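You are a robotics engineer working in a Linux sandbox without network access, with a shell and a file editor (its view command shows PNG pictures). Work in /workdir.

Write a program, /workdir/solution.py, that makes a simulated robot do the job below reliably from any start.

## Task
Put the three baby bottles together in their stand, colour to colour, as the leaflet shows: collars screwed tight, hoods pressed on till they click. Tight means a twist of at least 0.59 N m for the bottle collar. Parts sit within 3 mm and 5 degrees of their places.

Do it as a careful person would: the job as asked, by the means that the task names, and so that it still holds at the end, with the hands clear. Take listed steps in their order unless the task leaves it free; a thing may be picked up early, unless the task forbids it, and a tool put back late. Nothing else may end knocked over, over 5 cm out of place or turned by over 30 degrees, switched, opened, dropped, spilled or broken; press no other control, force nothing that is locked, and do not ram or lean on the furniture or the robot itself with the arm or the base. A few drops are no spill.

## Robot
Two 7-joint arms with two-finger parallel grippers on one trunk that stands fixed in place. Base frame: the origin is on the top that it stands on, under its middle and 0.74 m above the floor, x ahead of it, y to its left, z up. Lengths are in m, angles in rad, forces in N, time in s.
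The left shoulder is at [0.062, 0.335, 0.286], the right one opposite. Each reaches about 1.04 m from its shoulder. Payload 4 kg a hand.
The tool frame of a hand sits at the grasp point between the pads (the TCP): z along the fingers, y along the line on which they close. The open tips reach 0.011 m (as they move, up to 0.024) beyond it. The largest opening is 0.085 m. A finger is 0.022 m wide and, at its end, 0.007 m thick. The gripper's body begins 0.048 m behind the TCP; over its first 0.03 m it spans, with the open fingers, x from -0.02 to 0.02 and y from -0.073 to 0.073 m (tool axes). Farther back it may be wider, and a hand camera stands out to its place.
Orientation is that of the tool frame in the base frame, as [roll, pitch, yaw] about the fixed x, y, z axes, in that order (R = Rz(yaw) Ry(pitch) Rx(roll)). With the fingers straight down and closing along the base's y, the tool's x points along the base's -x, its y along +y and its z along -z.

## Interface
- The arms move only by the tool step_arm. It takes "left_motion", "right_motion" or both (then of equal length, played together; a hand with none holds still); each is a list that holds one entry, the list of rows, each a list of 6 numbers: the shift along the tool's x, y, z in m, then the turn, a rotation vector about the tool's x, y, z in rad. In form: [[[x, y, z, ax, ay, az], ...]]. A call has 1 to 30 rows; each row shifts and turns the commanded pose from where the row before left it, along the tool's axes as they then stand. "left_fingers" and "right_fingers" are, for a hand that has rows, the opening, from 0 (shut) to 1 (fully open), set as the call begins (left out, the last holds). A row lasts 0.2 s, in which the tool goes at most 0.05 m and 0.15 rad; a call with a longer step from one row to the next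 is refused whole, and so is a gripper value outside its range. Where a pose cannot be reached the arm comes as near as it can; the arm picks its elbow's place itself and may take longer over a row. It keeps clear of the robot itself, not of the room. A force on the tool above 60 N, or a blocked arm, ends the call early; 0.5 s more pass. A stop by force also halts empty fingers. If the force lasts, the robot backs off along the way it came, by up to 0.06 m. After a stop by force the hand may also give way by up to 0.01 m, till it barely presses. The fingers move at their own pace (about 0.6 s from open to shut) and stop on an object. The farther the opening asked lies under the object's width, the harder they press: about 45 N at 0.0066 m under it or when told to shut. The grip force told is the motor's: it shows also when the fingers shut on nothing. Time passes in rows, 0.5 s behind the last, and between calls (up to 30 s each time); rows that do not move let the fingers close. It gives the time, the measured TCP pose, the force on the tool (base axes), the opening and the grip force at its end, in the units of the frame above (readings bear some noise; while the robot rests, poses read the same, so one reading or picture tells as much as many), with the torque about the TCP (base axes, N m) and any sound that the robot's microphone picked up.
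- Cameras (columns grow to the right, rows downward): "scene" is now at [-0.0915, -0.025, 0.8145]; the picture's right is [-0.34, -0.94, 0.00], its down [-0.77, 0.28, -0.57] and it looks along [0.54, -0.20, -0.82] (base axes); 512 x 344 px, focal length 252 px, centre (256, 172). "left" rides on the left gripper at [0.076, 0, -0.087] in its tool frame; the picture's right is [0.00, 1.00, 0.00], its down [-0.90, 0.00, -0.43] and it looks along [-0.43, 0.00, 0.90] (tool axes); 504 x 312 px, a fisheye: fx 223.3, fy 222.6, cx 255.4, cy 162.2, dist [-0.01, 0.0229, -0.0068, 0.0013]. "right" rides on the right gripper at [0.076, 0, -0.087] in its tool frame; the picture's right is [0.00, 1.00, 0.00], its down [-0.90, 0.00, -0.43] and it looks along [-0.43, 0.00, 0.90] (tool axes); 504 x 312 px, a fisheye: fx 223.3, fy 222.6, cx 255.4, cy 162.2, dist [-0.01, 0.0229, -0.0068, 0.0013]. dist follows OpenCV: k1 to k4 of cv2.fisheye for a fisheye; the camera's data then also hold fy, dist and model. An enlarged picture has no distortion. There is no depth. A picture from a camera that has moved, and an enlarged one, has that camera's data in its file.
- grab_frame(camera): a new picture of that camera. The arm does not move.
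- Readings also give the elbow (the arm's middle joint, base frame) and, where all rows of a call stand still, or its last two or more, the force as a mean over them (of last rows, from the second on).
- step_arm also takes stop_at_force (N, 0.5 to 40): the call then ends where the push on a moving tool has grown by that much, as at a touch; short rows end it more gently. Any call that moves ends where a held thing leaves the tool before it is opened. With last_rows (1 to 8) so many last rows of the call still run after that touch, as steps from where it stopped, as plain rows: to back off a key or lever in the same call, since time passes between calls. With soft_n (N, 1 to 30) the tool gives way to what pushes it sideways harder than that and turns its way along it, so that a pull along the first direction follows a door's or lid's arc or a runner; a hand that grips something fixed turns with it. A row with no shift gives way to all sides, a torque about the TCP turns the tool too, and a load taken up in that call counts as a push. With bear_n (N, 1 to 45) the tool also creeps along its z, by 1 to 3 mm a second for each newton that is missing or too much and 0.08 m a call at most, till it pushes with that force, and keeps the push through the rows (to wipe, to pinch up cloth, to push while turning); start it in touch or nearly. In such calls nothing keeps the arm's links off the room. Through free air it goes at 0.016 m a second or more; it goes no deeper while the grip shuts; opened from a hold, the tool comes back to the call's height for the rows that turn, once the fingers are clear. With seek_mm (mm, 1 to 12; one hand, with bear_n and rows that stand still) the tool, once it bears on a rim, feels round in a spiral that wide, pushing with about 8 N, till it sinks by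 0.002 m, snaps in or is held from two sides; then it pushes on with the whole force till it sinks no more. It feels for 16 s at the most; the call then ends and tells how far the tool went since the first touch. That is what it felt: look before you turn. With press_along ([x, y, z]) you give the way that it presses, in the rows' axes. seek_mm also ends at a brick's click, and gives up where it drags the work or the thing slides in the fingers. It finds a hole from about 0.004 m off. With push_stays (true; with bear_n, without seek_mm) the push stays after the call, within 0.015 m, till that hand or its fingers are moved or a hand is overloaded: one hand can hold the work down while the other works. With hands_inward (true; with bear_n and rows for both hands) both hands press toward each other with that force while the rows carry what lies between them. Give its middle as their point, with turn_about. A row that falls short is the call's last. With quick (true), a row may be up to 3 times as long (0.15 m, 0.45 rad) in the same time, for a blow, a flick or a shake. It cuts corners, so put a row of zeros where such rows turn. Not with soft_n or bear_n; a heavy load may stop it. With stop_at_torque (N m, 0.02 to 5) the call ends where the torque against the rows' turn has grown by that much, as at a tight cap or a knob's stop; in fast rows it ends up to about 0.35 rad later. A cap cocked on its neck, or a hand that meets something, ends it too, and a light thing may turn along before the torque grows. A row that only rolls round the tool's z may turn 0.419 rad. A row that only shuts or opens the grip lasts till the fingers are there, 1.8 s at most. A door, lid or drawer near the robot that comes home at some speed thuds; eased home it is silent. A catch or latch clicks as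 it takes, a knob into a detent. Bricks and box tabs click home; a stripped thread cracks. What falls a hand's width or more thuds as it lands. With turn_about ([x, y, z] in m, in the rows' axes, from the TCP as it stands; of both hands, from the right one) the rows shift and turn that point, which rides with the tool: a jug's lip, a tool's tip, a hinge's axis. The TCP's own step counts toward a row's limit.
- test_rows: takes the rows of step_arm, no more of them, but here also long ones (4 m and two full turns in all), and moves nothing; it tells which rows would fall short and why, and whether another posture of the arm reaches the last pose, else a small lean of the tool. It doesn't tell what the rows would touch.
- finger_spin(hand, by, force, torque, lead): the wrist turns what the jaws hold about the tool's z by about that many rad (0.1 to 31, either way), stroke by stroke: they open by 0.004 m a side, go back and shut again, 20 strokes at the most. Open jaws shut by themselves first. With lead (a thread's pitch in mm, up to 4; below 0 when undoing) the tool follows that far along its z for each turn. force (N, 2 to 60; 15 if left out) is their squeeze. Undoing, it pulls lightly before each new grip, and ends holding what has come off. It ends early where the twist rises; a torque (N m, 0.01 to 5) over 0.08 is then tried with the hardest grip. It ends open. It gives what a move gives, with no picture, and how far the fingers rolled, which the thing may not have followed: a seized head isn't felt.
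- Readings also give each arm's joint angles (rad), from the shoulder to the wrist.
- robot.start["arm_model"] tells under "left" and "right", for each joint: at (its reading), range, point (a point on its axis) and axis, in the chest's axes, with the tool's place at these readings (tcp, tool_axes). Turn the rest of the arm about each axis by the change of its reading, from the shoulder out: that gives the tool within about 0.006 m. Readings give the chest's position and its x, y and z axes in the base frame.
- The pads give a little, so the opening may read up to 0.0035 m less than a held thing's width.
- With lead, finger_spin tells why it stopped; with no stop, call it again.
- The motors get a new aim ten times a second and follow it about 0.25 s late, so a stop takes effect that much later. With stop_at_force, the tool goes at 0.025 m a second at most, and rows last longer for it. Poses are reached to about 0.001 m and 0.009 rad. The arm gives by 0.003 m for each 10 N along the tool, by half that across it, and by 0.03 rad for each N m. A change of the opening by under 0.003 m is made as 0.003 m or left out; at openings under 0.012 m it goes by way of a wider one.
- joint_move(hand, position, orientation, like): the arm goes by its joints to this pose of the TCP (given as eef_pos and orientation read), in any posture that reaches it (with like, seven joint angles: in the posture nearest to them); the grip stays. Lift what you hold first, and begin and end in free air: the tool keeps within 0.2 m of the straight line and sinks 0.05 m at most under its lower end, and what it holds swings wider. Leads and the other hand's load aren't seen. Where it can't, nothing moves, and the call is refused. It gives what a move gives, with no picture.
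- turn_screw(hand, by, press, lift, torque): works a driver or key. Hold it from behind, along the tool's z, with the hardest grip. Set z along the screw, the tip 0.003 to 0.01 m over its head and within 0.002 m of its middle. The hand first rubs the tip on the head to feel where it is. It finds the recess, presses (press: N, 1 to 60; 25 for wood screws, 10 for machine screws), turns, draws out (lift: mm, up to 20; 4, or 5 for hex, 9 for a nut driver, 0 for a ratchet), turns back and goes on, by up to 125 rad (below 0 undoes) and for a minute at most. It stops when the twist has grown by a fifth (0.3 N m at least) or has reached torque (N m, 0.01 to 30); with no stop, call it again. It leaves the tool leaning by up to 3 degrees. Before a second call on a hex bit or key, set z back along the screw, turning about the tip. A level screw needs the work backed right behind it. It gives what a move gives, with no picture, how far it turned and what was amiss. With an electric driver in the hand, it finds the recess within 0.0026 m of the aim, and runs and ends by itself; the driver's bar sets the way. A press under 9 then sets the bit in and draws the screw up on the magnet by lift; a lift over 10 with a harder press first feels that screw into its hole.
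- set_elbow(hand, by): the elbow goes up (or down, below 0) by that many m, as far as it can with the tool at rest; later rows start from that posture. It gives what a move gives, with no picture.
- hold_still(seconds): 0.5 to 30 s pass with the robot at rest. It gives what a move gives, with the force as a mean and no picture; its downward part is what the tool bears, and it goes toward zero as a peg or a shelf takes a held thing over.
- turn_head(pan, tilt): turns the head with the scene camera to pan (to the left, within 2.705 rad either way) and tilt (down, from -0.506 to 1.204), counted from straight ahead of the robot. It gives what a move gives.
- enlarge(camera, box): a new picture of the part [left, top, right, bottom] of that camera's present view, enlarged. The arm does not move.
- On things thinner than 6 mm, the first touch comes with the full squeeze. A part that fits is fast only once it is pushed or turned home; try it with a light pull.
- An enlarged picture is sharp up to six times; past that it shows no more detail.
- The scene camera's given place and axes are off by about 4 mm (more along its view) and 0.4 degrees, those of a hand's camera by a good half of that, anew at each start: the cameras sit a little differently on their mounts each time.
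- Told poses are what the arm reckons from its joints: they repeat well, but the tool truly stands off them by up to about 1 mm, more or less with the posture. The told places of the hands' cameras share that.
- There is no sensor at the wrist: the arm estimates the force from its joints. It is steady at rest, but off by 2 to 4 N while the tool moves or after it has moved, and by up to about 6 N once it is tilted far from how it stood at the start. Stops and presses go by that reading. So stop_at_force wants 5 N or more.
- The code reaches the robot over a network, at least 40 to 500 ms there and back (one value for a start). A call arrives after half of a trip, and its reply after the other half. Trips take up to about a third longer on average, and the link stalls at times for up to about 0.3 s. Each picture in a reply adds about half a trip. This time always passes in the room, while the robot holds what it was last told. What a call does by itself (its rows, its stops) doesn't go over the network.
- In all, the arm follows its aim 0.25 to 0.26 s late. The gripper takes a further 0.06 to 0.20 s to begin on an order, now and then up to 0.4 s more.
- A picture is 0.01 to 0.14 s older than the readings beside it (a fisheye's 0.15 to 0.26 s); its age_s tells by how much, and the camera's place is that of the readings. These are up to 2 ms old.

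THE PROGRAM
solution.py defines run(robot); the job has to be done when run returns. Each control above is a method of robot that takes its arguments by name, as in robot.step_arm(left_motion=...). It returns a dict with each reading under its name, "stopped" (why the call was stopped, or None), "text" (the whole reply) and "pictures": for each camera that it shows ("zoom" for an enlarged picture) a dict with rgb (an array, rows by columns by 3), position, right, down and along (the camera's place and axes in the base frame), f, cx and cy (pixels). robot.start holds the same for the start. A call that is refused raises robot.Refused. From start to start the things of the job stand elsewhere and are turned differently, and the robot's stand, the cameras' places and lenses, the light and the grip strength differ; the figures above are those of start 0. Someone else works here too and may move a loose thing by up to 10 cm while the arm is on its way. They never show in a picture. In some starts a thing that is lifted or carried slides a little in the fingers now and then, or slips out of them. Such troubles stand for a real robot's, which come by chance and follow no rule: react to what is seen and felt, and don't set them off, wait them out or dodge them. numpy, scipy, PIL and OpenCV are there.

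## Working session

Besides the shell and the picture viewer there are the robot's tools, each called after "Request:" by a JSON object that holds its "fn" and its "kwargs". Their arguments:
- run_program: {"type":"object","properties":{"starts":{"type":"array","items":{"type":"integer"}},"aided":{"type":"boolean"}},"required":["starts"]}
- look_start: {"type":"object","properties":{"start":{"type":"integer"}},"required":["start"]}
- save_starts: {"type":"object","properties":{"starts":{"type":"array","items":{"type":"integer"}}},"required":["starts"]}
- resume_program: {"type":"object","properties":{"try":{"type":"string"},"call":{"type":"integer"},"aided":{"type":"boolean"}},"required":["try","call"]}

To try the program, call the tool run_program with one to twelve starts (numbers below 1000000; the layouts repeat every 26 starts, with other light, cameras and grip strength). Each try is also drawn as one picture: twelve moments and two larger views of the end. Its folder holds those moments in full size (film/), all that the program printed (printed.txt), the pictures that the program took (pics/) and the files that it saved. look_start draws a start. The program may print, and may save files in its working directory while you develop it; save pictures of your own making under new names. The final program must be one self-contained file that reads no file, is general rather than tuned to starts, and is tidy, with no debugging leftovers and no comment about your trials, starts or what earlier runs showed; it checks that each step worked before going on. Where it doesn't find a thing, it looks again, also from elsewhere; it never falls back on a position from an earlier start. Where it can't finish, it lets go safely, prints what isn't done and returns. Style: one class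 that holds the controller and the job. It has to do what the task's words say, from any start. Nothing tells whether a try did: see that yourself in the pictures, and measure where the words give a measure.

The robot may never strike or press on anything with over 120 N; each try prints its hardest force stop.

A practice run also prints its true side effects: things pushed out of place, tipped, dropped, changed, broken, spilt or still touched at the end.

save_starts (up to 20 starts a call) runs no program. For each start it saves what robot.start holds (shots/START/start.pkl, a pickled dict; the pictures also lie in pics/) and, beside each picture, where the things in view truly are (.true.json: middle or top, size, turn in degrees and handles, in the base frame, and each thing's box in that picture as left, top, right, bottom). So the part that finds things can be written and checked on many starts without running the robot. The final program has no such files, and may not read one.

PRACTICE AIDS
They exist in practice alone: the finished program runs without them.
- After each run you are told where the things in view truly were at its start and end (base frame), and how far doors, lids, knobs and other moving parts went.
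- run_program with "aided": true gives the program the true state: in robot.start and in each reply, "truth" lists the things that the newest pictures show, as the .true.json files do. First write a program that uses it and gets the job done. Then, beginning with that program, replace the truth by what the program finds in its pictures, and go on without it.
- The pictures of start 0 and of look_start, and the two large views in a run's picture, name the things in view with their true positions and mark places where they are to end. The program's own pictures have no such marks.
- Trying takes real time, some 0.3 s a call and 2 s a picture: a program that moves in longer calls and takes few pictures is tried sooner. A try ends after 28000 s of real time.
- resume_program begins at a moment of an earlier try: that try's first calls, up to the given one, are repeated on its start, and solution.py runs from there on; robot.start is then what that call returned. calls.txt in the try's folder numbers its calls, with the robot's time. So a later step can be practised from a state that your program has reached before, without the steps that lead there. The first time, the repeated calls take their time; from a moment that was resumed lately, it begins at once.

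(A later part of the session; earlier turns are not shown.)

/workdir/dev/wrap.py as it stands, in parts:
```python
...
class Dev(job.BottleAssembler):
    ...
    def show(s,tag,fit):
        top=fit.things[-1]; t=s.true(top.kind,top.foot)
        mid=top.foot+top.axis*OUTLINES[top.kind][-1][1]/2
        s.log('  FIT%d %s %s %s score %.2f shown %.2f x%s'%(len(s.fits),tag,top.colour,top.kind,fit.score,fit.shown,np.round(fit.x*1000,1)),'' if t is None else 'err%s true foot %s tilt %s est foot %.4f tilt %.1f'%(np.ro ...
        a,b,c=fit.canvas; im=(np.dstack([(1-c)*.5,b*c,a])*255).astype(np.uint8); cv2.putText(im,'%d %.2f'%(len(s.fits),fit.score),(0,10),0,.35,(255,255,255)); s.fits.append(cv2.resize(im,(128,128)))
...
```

```bash
cd /workdir; grep -E "FIT|mount" runs/021_start46/log.txt | sed -e 's/score //; s/shown //; s/true foot/tz/; s/est foot/ez/' | cut -c1-130; awk '/== tighten/{f=1} /== (take|bring)/{f=0} f' runs/021_start46/log.txt | grep -v FIT | sed 's/; the commanded.*//' | cut -c1-250
```

```text
  FIT0 locate blue collar 0.81 1.00 x[343.8  58.5] err[ 0.8 -0.5] tz 0.0 tilt 0 ez 0.0000 tilt 0.0
  FIT1 locate blue collar 0.87 1.00 x[344.   58.7] err[ 1.  -0.3] tz 0.0 tilt 0 ez 0.0000 tilt 0.0
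  FIT2 locate blue collar 0.91 1.00 x[343.1  57.8] err[ 0.1 -1.2] tz 0.0 tilt 0 ez 0.0000 tilt 0.0
  FIT3 locate blue collar 0.91 1.00 x[342.7  57.6] err[-0.3 -1.4] tz 0.0 tilt 0 ez 0.0000 tilt 0.0
  FIT4 locate blue collar 0.89 1.00 x[344.2  58.2] err[ 1.2 -0.8] tz 0.0 tilt 0 ez 0.0000 tilt 0.0
  FIT5 locate blue collar 0.90 1.00 x[344.5  58.2] err[ 1.5 -0.8] tz 0.0 tilt 0 ez 0.0000 tilt 0.0
  mount [ 0.2789 -0.7293 -0.2667  0.4388 -0.2862 -3.0251] misfit [ 0.14 -0.18  0.27 -0.24 -0.18 -0.   -0.34 -0.16 -0.    0.24  0.1
  FIT6 locate pink bottle 0.96 1.00 x[668.3 261.3] err[ 0.3 -0.7] tz 0.0 tilt 0 ez 0.0000 tilt 0.0
  FIT7 locate pink ring 0.89 1.00 x[610.4 497.5] err[1.2 1.3] tz 0.0 tilt 0 ez 0.0340 tilt 0.0
  FIT8 gauge pink bottle 0.94 0.89 x[0.7 0.4] err[-0.6 -1. ] tz 0.135 tilt 0 ez 0.1350 tilt 0.2
  FIT9 gauge pink bottle 0.93 0.90 x[ 1.1  0.4 -0.7] err[-1.  -1.1] tz 0.135 tilt 0 ez 0.1343 tilt 0.2
  FIT10 gauge pink bottle 0.94 0.93 x[ 3.9  0.4 -7.6  0.9] err[-3.6 -2. ] tz 0.135 tilt 0 ez 0.1274 tilt 2.3
  FIT11 locate pink bottle 0.89 1.00 x[611.1 497.2 609.8 496.7] err[ 0.1 -0.8] tz 0.006 tilt 0 ez 0.0060 tilt 0.0
  FIT12 locate blue bottle 0.90 1.00 x[619.8 348.1] err[-0.2 -0.9] tz 0.0 tilt 0 ez 0.0000 tilt 0.0
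  FIT13 locate blue ring 0.88 1.00 x[556.2 436.1] err[0.2 0.1] tz 0.0 tilt 0 ez 0.0340 tilt 0.0
  FIT14 gauge blue bottle 0.89 0.89 x[0.9 0.6] err[-0.9 -0.3] tz 0.135 tilt 0 ez 0.1355 tilt 0.4
  FIT15 gauge blue bottle 0.89 0.91 x[ 3.2  0.7 -4.5] err[-3.1 -1. ] tz 0.135 tilt 0 ez 0.1310 tilt 0.4
  FIT16 gauge blue bottle 0.91 0.94 x[  7.4   0.6 -15.2   1.4] err[-7.2 -1.8] tz 0.135 tilt 0 ez 0.1204 tilt 3.8
  FIT17 locate blue bottle 0.81 1.00 x[556.9 437.2 555.4 436. ] err[0.9 0.2] tz 0.006 tilt 0 ez 0.0060 tilt 0.0
  FIT18 locate green bottle 0.92 1.00 x[719.9 566.8] err[-0.1 -0.2] tz 0.0 tilt 0 ez 0.0000 tilt 0.0
  FIT19 locate green ring 0.87 1.00 x[501.8 375.2] err[-0.  -0.6] tz 0.0 tilt 0 ez 0.0340 tilt 0.0
  FIT20 gauge green bottle 0.91 0.94 x[0.2 0.6] err[-0.9 -0.6] tz 0.166 tilt 0 ez 0.1663 tilt 0.2
  FIT21 gauge green bottle 0.91 0.95 x[ 1.6  0.8 -4.3] err[-2.2 -1. ] tz 0.166 tilt 0 ez 0.1620 tilt 0.2
  FIT22 gauge green bottle 0.91 0.94 x[ 0.4  0.8 -0.3 -0.1] err[-1.  -0.8] tz 0.166 tilt 0 ez 0.1660 tilt 0.5
  FIT23 locate green bottle 0.85 1.00 x[502.3 375.6 501.2 374.7] err[ 0.3 -0.4] tz 0.006 tilt 0 ez 0.0060 tilt 0.0
  FIT24 locate amber teat 0.99 1.00 x[755.8 389.8] err[-0.2 -0.2] tz 0.0 tilt 0 ez 0.0000 tilt 0.0
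  FIT25 locate pink bottle 0.91 1.00 x[611.5 497.9 610.3 497.4] err[ 0.5 -0.1] tz 0.006 tilt 0 ez 0.0060 tilt 0.0
  FIT26 gauge amber teat 0.94 0.74 x[0.6 0.6] err[-0.  -0.8] tz 0.145 tilt 0 ez 0.1450 tilt 0.2
  FIT27 gauge amber teat 0.96 0.75 x[ 1.8  0.6 -1.9] err[-1.2 -1.2] tz 0.145 tilt 0 ez 0.1431 tilt 0.2
  FIT28 gauge amber teat 0.97 0.77 x[ 4.   0.6 -5.9  2. ] err[-3.7 -1.9] tz 0.145 tilt 0 ez 0.1392 tilt 5.7
  FIT29 locate amber teat 0.98 1.00 x[612.  498.1] err[-0.   0.1] tz 0.109 tilt 0 ez 0.1090 tilt 0.0
  FIT30 locate amber teat 0.99 1.00 x[543.8 273.3] err[-0.2 -0.7] tz 0.0 tilt 0 ez 0.0000 tilt 0.0
  FIT31 locate blue bottle 0.82 1.00 x[557.3 437.1 555.6 436.2] err[1.3 0.1] tz 0.006 tilt 0 ez 0.0060 tilt 0.0
  FIT32 gauge amber teat 0.95 0.75 x[0.5 0.6] err[ 0.3 -0.9] tz 0.144 tilt 0 ez 0.1440 tilt 0.4
  FIT33 gauge amber teat 0.97 0.75 x[ 1.5  0.6 -1.6] err[-0.7 -1.1] tz 0.144 tilt 0 ez 0.1424 tilt 0.4
  FIT34 gauge amber teat 0.97 0.77 x[ 3.1  0.6 -4.2  1.4] err[-2.4 -1.5] tz 0.144 tilt 0 ez 0.1399 tilt 4.2
  FIT35 locate amber teat 0.98 1.00 x[556.8 437.1] err[-0.2  0.1] tz 0.109 tilt 0 ez 0.1090 tilt 0.0
  FIT36 locate amber teat 0.99 1.00 x[550.3  79.2] err[ 0.3 -0.8] tz 0.0 tilt 0 ez 0.0000 tilt 0.0
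  FIT37 locate green bottle 0.87 1.00 x[502.6 376.  501.3 375.1] err[ 0.6 -0. ] tz 0.006 tilt 0 ez 0.0060 tilt 0.0
  FIT38 gauge amber teat 0.95 0.74 x[-0.2  0.7] err[-0.2 -1. ] tz 0.143 tilt 1 ez 0.1437 tilt 0.5
  FIT39 gauge amber teat 0.97 0.75 x[ 1.   0.7 -1.8] err[-1.4 -1.1] tz 0.143 tilt 1 ez 0.1419 tilt 0.5
  FIT40 gauge amber teat 0.98 0.76 x[ 2.2  0.7 -4.   1.1] err[-2.8 -1.2] tz 0.143 tilt 1 ez 0.1398 tilt 3.3
  FIT41 locate amber teat 0.99 1.00 x[502.1 375.8] err[ 0.1 -0.2] tz 0.109 tilt 0 ez 0.1090 tilt 0.0
  FIT42 locate pink collar 0.93 1.00 x[471.2 238.5] err[ 0.2 -0.5] tz 0.0 tilt 0 ez 0.0000 tilt 0.0
  FIT43 locate amber teat 0.98 1.00 x[611.9 497.7] err[-0.1 -0.3] tz 0.109 tilt 0 ez 0.1090 tilt 0.0
  FIT44 gauge pink collar 0.95 0.90 x[0.3 0.5] err[ 0.3 -0.3] tz 0.181 tilt 0 ez 0.1808 tilt 0.5
  FIT45 gauge pink collar 0.98 0.92 x[ 1.6  0.5 -1.8] err[-0.9 -0.7] tz 0.181 tilt 0 ez 0.1790 tilt 0.5
  FIT46 gauge pink collar 0.99 0.91 x[ 1.1  0.5 -1.1  0.5] err[-0.4 -0.5] tz 0.181 tilt 0 ez 0.1797 tilt 1.8
  FIT47 locate pink collar 0.89 1.00 x[610.7 498.6 609.9 498.2] err[-0.3 -0.4] tz 0.109 tilt 0 ez 0.1090 tilt 0.0
  FIT48 locate pink collar 0.89 1.00 x[611.5 498.2 610.9 497.3] err[ 0.5 -0.8] tz 0.109 tilt 0 ez 0.1090 tilt 0.0
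  #164 294s stepl 28 {'bear_n': 24, 'stop_at_torque': 0.22} p[0.613  0.4983 0.1249] yaw0.58 tilt-0.002 F[-2. -0.  0.] T[-0.25 -0.0
  #176 327s stepl 28 {'bear_n': 24, 'stop_at_torque': 0.22} p[0.6117 0.4977 0.1223] yaw1.06 tilt0.004 F[-2.  0.  3.] T[-0.14  0.11
  #201 383s stepl 17 {'bear_n': 28, 'stop_at_torque': 0.8} p[0.6059 0.4906 0.1218] yaw-0.65 tilt0.023 F[-0.  3.  4.] T[-0.42  0.36
  FIT49 locate pink collar 0.91 1.00 x[611.1 499.  610.9 498.8] err[0.1 0. ] tz 0.103 tilt 0 ez 0.1030 tilt 0.0
  FIT50 locate green collar 0.93 1.00 x[358.9 222.9] err[-0.1 -0.1] tz 0.0 tilt 0 ez 0.0000 tilt 0.0
  FIT51 locate amber teat 0.99 1.00 x[502.6 376.3] err[ 0.6 -0.7] tz 0.109 tilt 0 ez 0.1090 tilt 0.0
  FIT52 gauge green collar 0.95 0.90 x[0.3 0.5] err[0.6 0.1] tz 0.179 tilt 0 ez 0.1791 tilt 0.1
  FIT53 gauge green collar 0.98 0.91 x[ 1.4  0.5 -1.6] err[-0.5 -0. ] tz 0.179 tilt 0 ez 0.1775 tilt 0.1
  FIT54 gauge green collar 0.99 0.91 x[ 1.1  0.5 -1.1  0.4] err[-0.1 -0. ] tz 0.179 tilt 0 ez 0.1781 tilt 1.3
  FIT55 locate green collar 0.89 1.00 x[502.6 376.4 501.6 376.1] err[ 0.6 -0.6] tz 0.109 tilt 0 ez 0.1090 tilt 0.0
  FIT56 locate green collar 0.87 1.00 x[503.4 376.3 502.6 375.3] err[ 1.4 -0.7] tz 0.109 tilt 0 ez 0.1090 tilt 0.0
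  #249 484s stepl 28 {'bear_n': 24, 'stop_at_torque': 0.22} p[0.5036 0.3762 0.1216] yaw0.05 tilt-0.000 F[-2.  0.  1.] T[-0.18 -0.0
  #256 500s stepl 17 {'bear_n': 25, 'stop_at_torque': 0.8} p[0.5117 0.3831 0.1237] yaw-0.74 tilt0.000 F[-2. -2.  1.] T[ 0.16 -0.22
  FIT57 locate green collar 0.90 1.00 x[502.3 376.3 502.9 377.1] err[0.3 0.3] tz 0.103 tilt 0 ez 0.1030 tilt 0.0
  FIT58 locate blue collar 0.90 1.00 x[343.6  58.1] err[ 0.6 -0.9] tz 0.0 tilt 0 ez 0.0000 tilt 0.0
  FIT59 locate amber teat 0.99 1.00 x[558.3 438. ] err[ 0.3 -0. ] tz 0.109 tilt 0 ez 0.1090 tilt 0.0
  FIT60 gauge blue collar 0.94 0.91 x[0.3 0.6] err[ 0.3 -0.7] tz 0.18 tilt 0 ez 0.1804 tilt 0.1
  FIT61 gauge blue collar 0.97 0.92 x[ 1.4  0.5 -1.6] err[-0.8 -0.9] tz 0.18 tilt 0 ez 0.1788 tilt 0.1
  FIT62 gauge blue collar 0.98 0.91 x[ 1.   0.5 -0.9  0.5] err[-0.4 -0.8] tz 0.18 tilt 0 ez 0.1795 tilt 1.4
  FIT63 locate blue collar 0.88 1.00 x[558.1 438.1 557.3 437.5] err[0.1 0.1] tz 0.109 tilt 0 ez 0.1090 tilt 0.0
  FIT64 locate blue collar 0.87 1.00 x[558.6 437.8 558.1 436.5] err[ 0.6 -0.2] tz 0.109 tilt 0 ez 0.1090 tilt 0.0
  #301 600s stepl 28 {'bear_n': 24, 'stop_at_torque': 0.22} p[0.5594 0.4372 0.1222] yaw-0.21 tilt0.005 F[-1.  1.  2.] T[-0.24  0.1
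  #317 634s stepl 17 {'bear_n': 28, 'stop_at_torque': 0.8} p[0.553  0.4292 0.1222] yaw-0.67 tilt0.014 F[-0.  2.  2.] T[-0.17  0.48
  FIT65 locate blue collar 0.89 1.00 x[556.2 438.2 555.7 437.9] err[0.2 0.2] tz 0.103 tilt 0 ez 0.1030 tilt 0.0
  FIT66 locate green hood 0.91 1.00 x[611.8 141.1] err[-1.2 -0.9] tz 0.0 tilt 0 ez 0.0000 tilt 0.0
  FIT67 locate green collar 0.90 1.00 x[501.4 374.8 501.9 375.3] err[ 0.4 -0.2] tz 0.103 tilt 0 ez 0.1030 tilt 0.0
  FIT68 gauge green hood 0.91 0.84 x[-0.7  0.5] err[-0.6 -0.3] tz 0.21 tilt 0 ez 0.2106 tilt 0.2
  FIT69 gauge green hood 0.93 0.85 x[ 1.2  0.5 -2.2] err[-2.5 -0.5] tz 0.21 tilt 0 ez 0.2084 tilt 0.2
  FIT70 gauge green hood 0.93 0.85 x[ 0.5  0.5 -1.7 -0.9] err[-1.9 -0.3] tz 0.21 tilt 0 ez 0.2089 tilt 2.7
  FIT71 locate green hood 0.82 1.00 x[502.5 374.6 501.6 375.2] err[ 0.5 -0.4] tz 0.115 tilt 0 ez 0.1190 tilt 0.0
  FIT72 locate green hood 0.82 1.00 x[502.6 374.5 501.6 375.3] err[ 0.6 -0.5] tz 0.115 tilt 0 ez 0.1190 tilt 0.0
  FIT73 locate blue hood 0.97 1.00 x[393.2 138.8] err[ 0.2 -1.2] tz 0.0 tilt 0 ez 0.0000 tilt 0.0
  FIT74 locate blue collar 0.90 1.00 x[556.4 437.6 555.7 437.1] err[ 0.4 -0.4] tz 0.103 tilt 0 ez 0.1030 tilt 0.0
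  FIT75 gauge blue hood 0.94 0.85 x[0.1 0.7] err[-0.1 -0.6] tz 0.21 tilt 1 ez 0.2103 tilt 0.4
  FIT76 gauge blue hood 0.96 0.86 x[ 1.6  0.7 -1.8] err[-1.5 -0.9] tz 0.21 tilt 1 ez 0.2085 tilt 0.4
  FIT77 gauge blue hood 0.96 0.84 x[ 0.1  0.7 -0.4 -1.2] err[-0.  -0.6] tz 0.21 tilt 1 ez 0.2099 tilt 3.2
  FIT78 locate blue hood 0.88 1.00 x[556.2 437.1 555.1 437. ] err[ 0.2 -0.9] tz 0.114 tilt 0 ez 0.1140 tilt 0.0
  FIT79 locate pink hood 0.97 1.00 x[237.9 356.7] err[ 0.9 -0.3] tz 0.0 tilt 0 ez 0.0000 tilt 0.0
  FIT80 locate pink collar 0.91 1.00 x[609.7 499.1 609.3 498.4] err[-0.3 -0.9] tz 0.103 tilt 0 ez 0.1030 tilt 0.0
  FIT81 gauge pink hood 0.89 0.86 x[0.9 0.6] err[ 0.6 -0.4] tz 0.179 tilt 0 ez 0.1791 tilt 0.1
  FIT82 gauge pink hood 0.92 0.88 x[ 3.2  0.6 -1.9] err[-0.7 -2.3] tz 0.179 tilt 0 ez 0.1772 tilt 0.1
  FIT83 gauge pink hood 0.92 0.87 x[ 2.1  0.6 -2.2 -2.9] err[-0.1 -1.3] tz 0.179 tilt 0 ez 0.1772 tilt 8.4
  FIT84 locate pink hood 0.95 1.00 x[609.9 499.  609.3 498.2] err[-0.1 -1. ] tz 0.114 tilt 0 ez 0.1140 tilt 0.0
== tighten 25 tilt 0.00
  #178 334s stepl 24  p[0.6121 0.4989 0.1227] yaw-0.62 tilt0.003 F[ 1. -0.  2.] T[-0.03  0.26  0.24] w0.0585 g0 [-0.4  0.8 -0.1  1.3  0.1  1.1  0.9] 
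  #179 335s stepl 2 {'left_fingers': 0.353} p[0.6121 0.4989 0.1229] yaw-0.62 tilt0.003 F[ 1. -0.  3.] T[-0.03  0.26  0.24] w0.0476 g47  
  #180 337s stepl 4 {'bear_n': 25} p[0.6135 0.4983 0.1229] yaw-0.62 tilt0.005 F[-5. -4. 24.] T[-0.01  0.59  0.24] w0.0476 g47  
  #181 338s stepl 5 {'bear_n': 25} p[0.6084 0.491  0.1229] yaw-0.62 tilt0.026 F[-0.  2. 22.] T[-0.39  0.59  0.26] w0.0480 g47  
  #182 340s stepl 4 {'bear_n': 25} p[0.6072 0.4904 0.1229] yaw-0.62 tilt0.030 F[ 2.  5. 25.] T[-0.26  0.47  0.3 ] w0.0480 g46  
  #183 347s stepl 17 {'bear_n': 25, 'stop_at_torque': 0.8} p[0.6064 0.4903 0.1224] yaw-1.10 tilt-0.030 F[ 2.  4. 24.] T[-0.05  0.16  0.49] w0.0476 g47 [-0.4  0.7 -0.2  1.5  0.2  0.9  1.2] 
  #184 348s stepl 1 {'left_fingers': 0.659} p[0.6064 0.4901 0.1217] yaw-1.10 tilt-0.030 F[0. 0. 2.] T[0.04 0.24 0.23] w0.0562 g0  
  #185 350s stepl 3  p[0.6054 0.4924 0.1139] yaw-1.11 tilt-0.009 F[0. 1. 1.] T[-0.06  0.08  0.26] w0.0562 g0  
  #186 351s stepl 3  p[0.6116 0.4983 0.1215] yaw-1.11 tilt0.000 F[-0.  1.  1.] T[-0.27  0.13  0.19] w0.0562 g0  
  tight False
== tighten 28 tilt 0.00
  #187 354s stepl 13  p[0.6117 0.4985 0.1222] yaw-0.62 tilt0.004 F[2. 0. 0.] T[-0.05  0.22  0.19] w0.0562 g0 [-0.3  0.8 -0.1  1.3  0.1  1.1  0.9] 
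  #188 356s stepl 2 {'left_fingers': 0.353} p[0.6117 0.4986 0.1223] yaw-0.62 tilt0.004 F[ 1. -0.  1.] T[-0.07  0.18  0.19] w0.0472 g47  
  #189 357s stepl 4 {'bear_n': 28} p[0.6124 0.4986 0.1218] yaw-0.61 tilt0.009 F[-8. -4. 28.] T[-0.12  0.31  0.24] w0.0472 g47  
  #190 359s stepl 5 {'bear_n': 28} p[0.6081 0.4919 0.1215] yaw-0.61 tilt0.035 F[-0.  1. 29.] T[-0.44  0.54  0.34] w0.0476 g47  
  #191 361s stepl 4 {'bear_n': 28} p[0.6072 0.4907 0.1218] yaw-0.61 tilt0.037 F[ 2.  4. 26.] T[-0.09  0.2   0.36] w0.0476 g46  
  #192 367s stepl 17 {'bear_n': 28, 'stop_at_torque': 0.8} p[0.6071 0.4912 0.1206] yaw-1.10 tilt-0.025 F[ 3.  5. 28.] T[-0.4   0.21  0.68] w0.0468 g46 [-0.4  0.7 -0.2  1.5  0.2  0.9  1.2] 
  #193 369s stepl 1 {'left_fingers': 0.659} p[0.6066 0.4913 0.1206] yaw-1.11 tilt-0.026 F[-1. -0.  1.] T[0.01 0.22 0.29] w0.0566 g0  
  #194 371s stepl 3  p[0.6052 0.493  0.1127] yaw-1.12 tilt-0.011 F[0. 2. 4.] T[-0.12 -0.12  0.39] w0.0566 g1  
  #195 372s stepl 3  p[0.6113 0.498  0.1217] yaw-1.10 tilt0.000 F[-1.  1. -0.] T[-0.2  -0.01  0.17] w0.0566 g0  
  tight False
== tighten 28 tilt 0.00
  #196 375s stepl 13  p[0.6115 0.4983 0.1215] yaw-0.62 tilt0.003 F[-0.  1. -0.] T[-0.23 -0.12  0.15] w0.0566 g0 [-0.3  0.8 -0.1  1.3  0.1  1.1  0.9] 
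  #197 377s stepl 2 {'left_fingers': 0.353} p[0.6114 0.4983 0.1215] yaw-0.61 tilt0.003 F[0. 1. 0.] T[-0.24  0.03  0.13] w0.0464 g46  
  #198 378s stepl 4 {'bear_n': 28} p[0.6122 0.4986 0.1213] yaw-0.62 tilt0.004 F[-6. -1. 28.] T[-0.5   0.66  0.13] w0.0464 g47  
  #199 380s stepl 5 {'bear_n': 28} p[0.607  0.491  0.1217] yaw-0.61 tilt0.023 F[-2.  3. 28.] T[-0.67  0.96  0.3 ] w0.0464 g47  
  #200 382s stepl 4 {'bear_n': 28} p[0.6059 0.4899 0.122 ] yaw-0.61 tilt0.023 F[-0.  5. 27.] T[-0.39  0.69  0.24] w0.0464 g46  
  #201 383s stepl 17 {'bear_n': 28, 'stop_at_torque': 0.8} p[0.6059 0.4906 0.1218] yaw-0.65 tilt0.023 F[-0.  3.  4.] T[-0.42  0.36  0.26] w0.0464 g47 [-0.3  0.7 -0.   1.5  0.1  0.9  0.8] ['stopped in row 4 (left hand): the torque grew by the amount a
  #202 384s stepl 1 {'left_fingers': 0.659} p[0.606 0.49  0.121] yaw-0.65 tilt0.021 F[-1.  1.  2.] T[-0.2  -0.06  0.28] w0.0562 g0  
  #203 386s stepl 3  p[0.6119 0.4989 0.122 ] yaw-0.65 tilt0.005 F[-0.  0.  2.] T[-0.03 -0.27  0.24] w0.0562 g0  
  tight True
  #204 387s stepl 4  p[0.612  0.4979 0.1975] yaw-0.65 tilt0.005 F[-1. -0.  0.] T[ 0.01 -0.12  0.25] w0.0562 g0  
  #205 389s stepl 3  p[0.612  0.4979 0.1972] yaw-0.65 tilt0.005 F[-1. -0.  0.] T[ 0.   -0.1   0.26] w0.0562 g0  
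  TRUE stand[0.556, 0.437] y-132.0 t0 z0.0; bottle[0.611, 0.499] y5.0 t0 z0.006; teat[0.611, 0.499] y-147.0 t0 z0.109; collar[0.611, 0.499] y-66.0 t0 z0.103;
== tighten 25 tilt 0.00
  #251 489s stepl 13  p[0.504  0.3759 0.1221] yaw-0.53 tilt0.001 F[-1.  0.  0.] T[-0.08  0.03  0.23] w0.0585 g0 [-0.3  0.6 -0.2  1.8  0.2  0.8  0.5] 
  #252 490s stepl 2 {'left_fingers': 0.353} p[0.504  0.3759 0.1224] yaw-0.54 tilt0.002 F[-1.  0.  0.] T[-0.09  0.05  0.22] w0.0464 g47  
  #253 492s stepl 4 {'bear_n': 25} p[0.505  0.376  0.1223] yaw-0.54 tilt-0.002 F[-5. -1. 26.] T[0.04 0.52 0.18] w0.0464 g47  
  #254 494s stepl 5 {'bear_n': 25} p[0.5112 0.383  0.1232] yaw-0.54 tilt-0.023 F[-6. -4. 26.] T[0.07 0.28 0.1 ] w0.0464 g47  
  #255 495s stepl 4 {'bear_n': 25} p[0.5118 0.3838 0.1234] yaw-0.54 tilt-0.028 F[-9. -6. 25.] T[-0.08  0.47  0.25] w0.0464 g46  
  #256 500s stepl 17 {'bear_n': 25, 'stop_at_torque': 0.8} p[0.5117 0.3831 0.1237] yaw-0.74 tilt0.000 F[-2. -2.  1.] T[ 0.16 -0.22  0.05] w0.0464 g47 [-0.4  0.6 -0.3  1.6  0.1  1.   0.8] ['stopped in row 9 (left hand): the torque grew by the amount a
  #257 501s stepl 1 {'left_fingers': 0.659} p[0.5115 0.3842 0.1228] yaw-0.74 tilt0.003 F[-0. -1. -1.] T[-0.02  0.09  0.1 ] w0.0562 g0  
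  #258 502s stepl 3  p[0.5033 0.377  0.1226] yaw-0.74 tilt-0.002 F[ 0. -0. -1.] T[0.17 0.12 0.24] w0.0562 g0  
  tight True
  #259 504s stepl 4  p[0.5036 0.376  0.1976] yaw-0.74 tilt-0.002 F[-0.  0.  1.] T[0.   0.   0.12] w0.0562 g0  
  #260 505s stepl 3  p[0.5036 0.3761 0.1973] yaw-0.74 tilt-0.004 F[-0.  0.  1.] T[-0.01  0.01  0.12] w0.0562 g0  
  TRUE stand[0.557, 0.438] y-132.0 t0 z0.0; teat[0.502, 0.376] y153.0 t0 z0.109; bottle[0.502, 0.376] y-105.0 t0 z0.006; collar[0.502, 0.376] y-102.0 t0 z0.103;
== tighten 25 tilt 0.00
  #303 604s stepl 13  p[0.5586 0.4381 0.1218] yaw-0.57 tilt-0.005 F[0. 0. 1.] T[-0.05  0.03  0.22] w0.0581 g0 [-0.4  0.7 -0.3  1.5  0.2  1.   0.6] 
  #304 606s stepl 2 {'left_fingers': 0.353} p[0.5587 0.4381 0.1221] yaw-0.57 tilt-0.004 F[0. 0. 1.] T[-0.02 -0.01  0.23] w0.0476 g47  
  #305 607s stepl 4 {'bear_n': 25} p[0.5594 0.4378 0.1217] yaw-0.57 tilt-0.004 F[-8. -1. 26.] T[-0.16  0.23  0.23] w0.0476 g47  
  #306 609s stepl 5 {'bear_n': 25} p[0.5546 0.4304 0.1223] yaw-0.56 tilt0.032 F[-1.  4. 27.] T[-0.62  0.58  0.14] w0.0480 g46  
  #307 610s stepl 4 {'bear_n': 25} p[0.5537 0.4293 0.1224] yaw-0.56 tilt0.035 F[ 1.  5. 25.] T[-0.25  0.26  0.16] w0.0480 g47  
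  #308 618s stepl 17 {'bear_n': 25, 'stop_at_torque': 0.8} p[0.5534 0.4295 0.1207] yaw-1.04 tilt-0.026 F[ 3.  7. 26.] T[-0.39  0.13  0.62] w0.0468 g47 [-0.4  0.6 -0.3  1.7  0.4  0.8  0.9] 
  #309 619s stepl 1 {'left_fingers': 0.659} p[0.5533 0.4297 0.1207] yaw-1.04 tilt-0.023 F[1. 1. 2.] T[-0.28  0.12 -0.01] w0.0566 g0  
  #310 621s stepl 3  p[0.5526 0.4323 0.1157] yaw-1.06 tilt-0.009 F[0. 1. 1.] T[-0.2  -0.09  0.01] w0.0566 g0  
  #311 622s stepl 3  p[0.5583 0.4377 0.1221] yaw-1.04 tilt-0.003 F[-1.  1.  0.] T[-0.32 -0.31 -0.01] w0.0566 g0  
  tight False
== tighten 28 tilt 0.00
  #312 625s stepl 13  p[0.5591 0.4381 0.1217] yaw-0.57 tilt0.000 F[ 2.  2. -1.] T[-0.41  0.16  0.21] w0.0566 g0 [-0.4  0.7 -0.2  1.5  0.2  0.9  0.6] 
  #313 627s stepl 2 {'left_fingers': 0.353} p[0.5591 0.4381 0.1217] yaw-0.57 tilt0.000 F[ 1.  2. -0.] T[-0.39  0.14  0.19] w0.0464 g47  
  #314 628s stepl 4 {'bear_n': 28} p[0.5594 0.4376 0.1215] yaw-0.57 tilt-0.002 F[-7. -1. 27.] T[-0.3   0.45  0.24] w0.0464 g47  
  #315 630s stepl 5 {'bear_n': 28} p[0.5544 0.4307 0.122 ] yaw-0.56 tilt0.026 F[-2.  2. 28.] T[-0.62  0.9   0.22] w0.0464 g47  
  #316 632s stepl 4 {'bear_n': 28} p[0.5535 0.4296 0.1219] yaw-0.56 tilt0.030 F[ 0.  5. 28.] T[-0.43  0.67  0.19] w0.0464 g47  
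  #317 634s stepl 17 {'bear_n': 28, 'stop_at_torque': 0.8} p[0.553  0.4292 0.1222] yaw-0.67 tilt0.014 F[-0.  2.  2.] T[-0.17  0.48  0.33] w0.0464 g46 [-0.3  0.6 -0.2  1.7  0.3  0.8  0.6] ['stopped in row 5 (left hand): the torque grew by the amount a
  #318 635s stepl 1 {'left_fingers': 0.659} p[0.5536 0.4288 0.1217] yaw-0.67 tilt0.017 F[1. 1. 2.] T[-0.07  0.2   0.21] w0.0562 g0  
  #319 636s stepl 3  p[0.5589 0.4384 0.1213] yaw-0.67 tilt0.000 F[0. 0. 0.] T[-0.02 -0.01  0.16] w0.0562 g0  
  tight True
  #320 638s stepl 4  p[0.5583 0.4375 0.1969] yaw-0.67 tilt0.000 F[0. 1. 0.] T[-0.14  0.09  0.21] w0.0562 g0  
  #321 640s stepl 3  p[0.5583 0.4376 0.1967] yaw-0.67 tilt0.000 F[-0.  1.  0.] T[-0.13  0.07  0.22] w0.0562 g0  
  TRUE stand[0.555, 0.437] y-131.0 t0 z0.0; bottle[0.556, 0.438] y-157.0 t0 z0.006; teat[0.556, 0.438] y-61.0 t0 z0.109; collar[0.556, 0.438] y-128.0 t0 z0.103;
```

```bash
cd /workdir; awk '/== take \(.green., .hood/{f=1} /== take \(.pink., .hood/{f=0} f' runs/021_start46/log.txt | grep -v "FIT\|TRUE" | sed -e 's/; the commanded.*//' -e 's/ yaw.*F\[/ F[/' -e 's/T\[[^]]*\]//' | cut -c1-170; grep -m1 -o "the commanded pose now lies on.*" runs/021_start45/log.txt; grep -h -i -o "heard.*" runs/021_start46/log.txt | head
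```

```text
== take ('green', 'hood', array([0.602 , 0.1502, 0.    ])) -0.33 0.0
  #323 643s stepl 10 {'left_fingers': 0.729} p[0.6032 0.1503 0.1079] F[ 1. -0.  1.]  w0.0620 g0  
  #325 645s stepl 3  p[0.6121 0.1418 0.0787] F[-0.  1.  0.]  w0.0620 g0  
  #326 648s stepl 3 {'stop_at_force': 12} p[0.6113 0.1411 0.0378] F[-0.  0.  1.]  w0.0620 g0  
  #327 650s stepl 2 {'left_fingers': 0.471} p[0.6114 0.141  0.0381] F[-0.  0.  4.]  w0.0437 g20  
  #328 651s stepl 4  p[0.6121 0.1408 0.0978] F[1. 0. 1.]  w0.0437 g19  
== put green 0.09 0.0
  #329 654s stepl 12  p[0.4823 0.3752 0.2487] F[-1. -0.  1.]  w0.0433 g19  
  #332 658s stepl 8  p[0.5009 0.3752 0.1656] F[-0.  1.  1.]  w0.0468 g41  
  #333 659s stepl 3  p[0.5    0.3751 0.1658] F[-0.  0. -0.]  w0.0468 g41  
  #334 661s stepl 3 {'stop_at_force': 7} p[0.4998 0.3752 0.1547] F[-0.  1.  0.]  w0.0468 g41  
  #335 664s stepl 10 {'bear_n': 26} p[0.5027 0.3753 0.1524] F[-4. -1. 26.]  w0.0468 g41  
  #336 665s stepl 1 {'left_fingers': 0.659} p[0.5026 0.3752 0.1516] F[-1.  1.  1.]  w0.0558 g0  
  #337 667s stepl 4  p[0.501  0.3754 0.2247] F[-2.  1.  1.]  w0.0558 g0  
  #338 668s stepl 3  p[0.5009 0.3753 0.2244] F[-1.  1.  1.]  w0.0558 g0  
== snap green
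== bring_out left
  #340 670s stepl 3 {'left_fingers': 0.706} p[0.5023 0.3746 0.2272] F[-1.  1.  0.]  w0.0608 g0  
  #342 672s stepl 3 {'left_fingers': 0.0} p[0.5025 0.3745 0.2274] F[-0. -0.  1.]  w0.0000 g34  
  #343 675s stepl 6 {'stop_at_force': 7} p[0.5029 0.375  0.1833] F[-1.  1.  4.]  w0.0000 g37  
  #344 678s stepl 10 {'bear_n': 45} p[0.5049 0.3748 0.1819] F[-9.  0. 45.]  w0.0000 g37  ['heard: snap']
  #345 679s stepl 4  p[0.5026 0.3753 0.2263] F[ 0.  0. -1.]  w0.0000 g34  
== bring_out left
== take ('blue', 'hood', array([0.3839, 0.1474, 0.    ])) -0.52 0.0
  #346 682s stepl 10 {'left_fingers': 0.729} p[0.3846 0.1466 0.1065] F[-0.  0.  1.]  w0.0624 g0  
  #348 684s stepl 3  p[0.3928 0.1398 0.0785] F[ 1. -1.  1.]  w0.0624 g0  
  #349 687s stepl 3 {'stop_at_force': 12} p[0.3927 0.1383 0.0378] F[-0.  0.  2.]  w0.0624 g0  
  #350 688s stepl 3 {'stop_at_force': 12} p[0.3935 0.1393 0.0379] F[0. 0. 0.]  w0.0624 g0  
  #351 690s stepl 2 {'left_fingers': 0.471} p[0.3936 0.1392 0.0384] F[0. 0. 0.]  w0.0433 g16  
  #352 692s stepl 4  p[0.3933 0.139  0.0983] F[0. 1. 1.]  w0.0433 g16  
== put blue 0.2 0.0
  #353 695s stepl 12  p[0.536  0.4342 0.2487] F[-2.  0.  0.]  w0.0433 g16  
  #356 698s stepl 9  p[0.5566 0.4382 0.1665] F[0. 1. 1.]  w0.0464 g47  
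  #357 700s stepl 3 {'stop_at_force': 7} p[0.5567 0.4379 0.1549] F[2. 0. 2.]  w0.0468 g47  
  #358 702s stepl 10 {'bear_n': 26} p[0.5576 0.4375 0.1519] F[-5.  0. 25.]  w0.0468 g47  ['heard: snap']
  #359 704s stepl 1 {'left_fingers': 0.659} p[0.5574 0.4375 0.1518] F[1. 0. 3.]  w0.0566 g0  
  #360 706s stepl 4  p[0.5567 0.4384 0.2237] F[-0.  1.  1.]  w0.0566 g0  
  #361 707s stepl 3  p[0.5567 0.4384 0.2234] F[-0.  1.  1.]  w0.0566 g0  
== bring_out left
the commanded pose now lies on the row's line, as far along as t"]
heard: snap']
heard: snap']
heard: snap']
```

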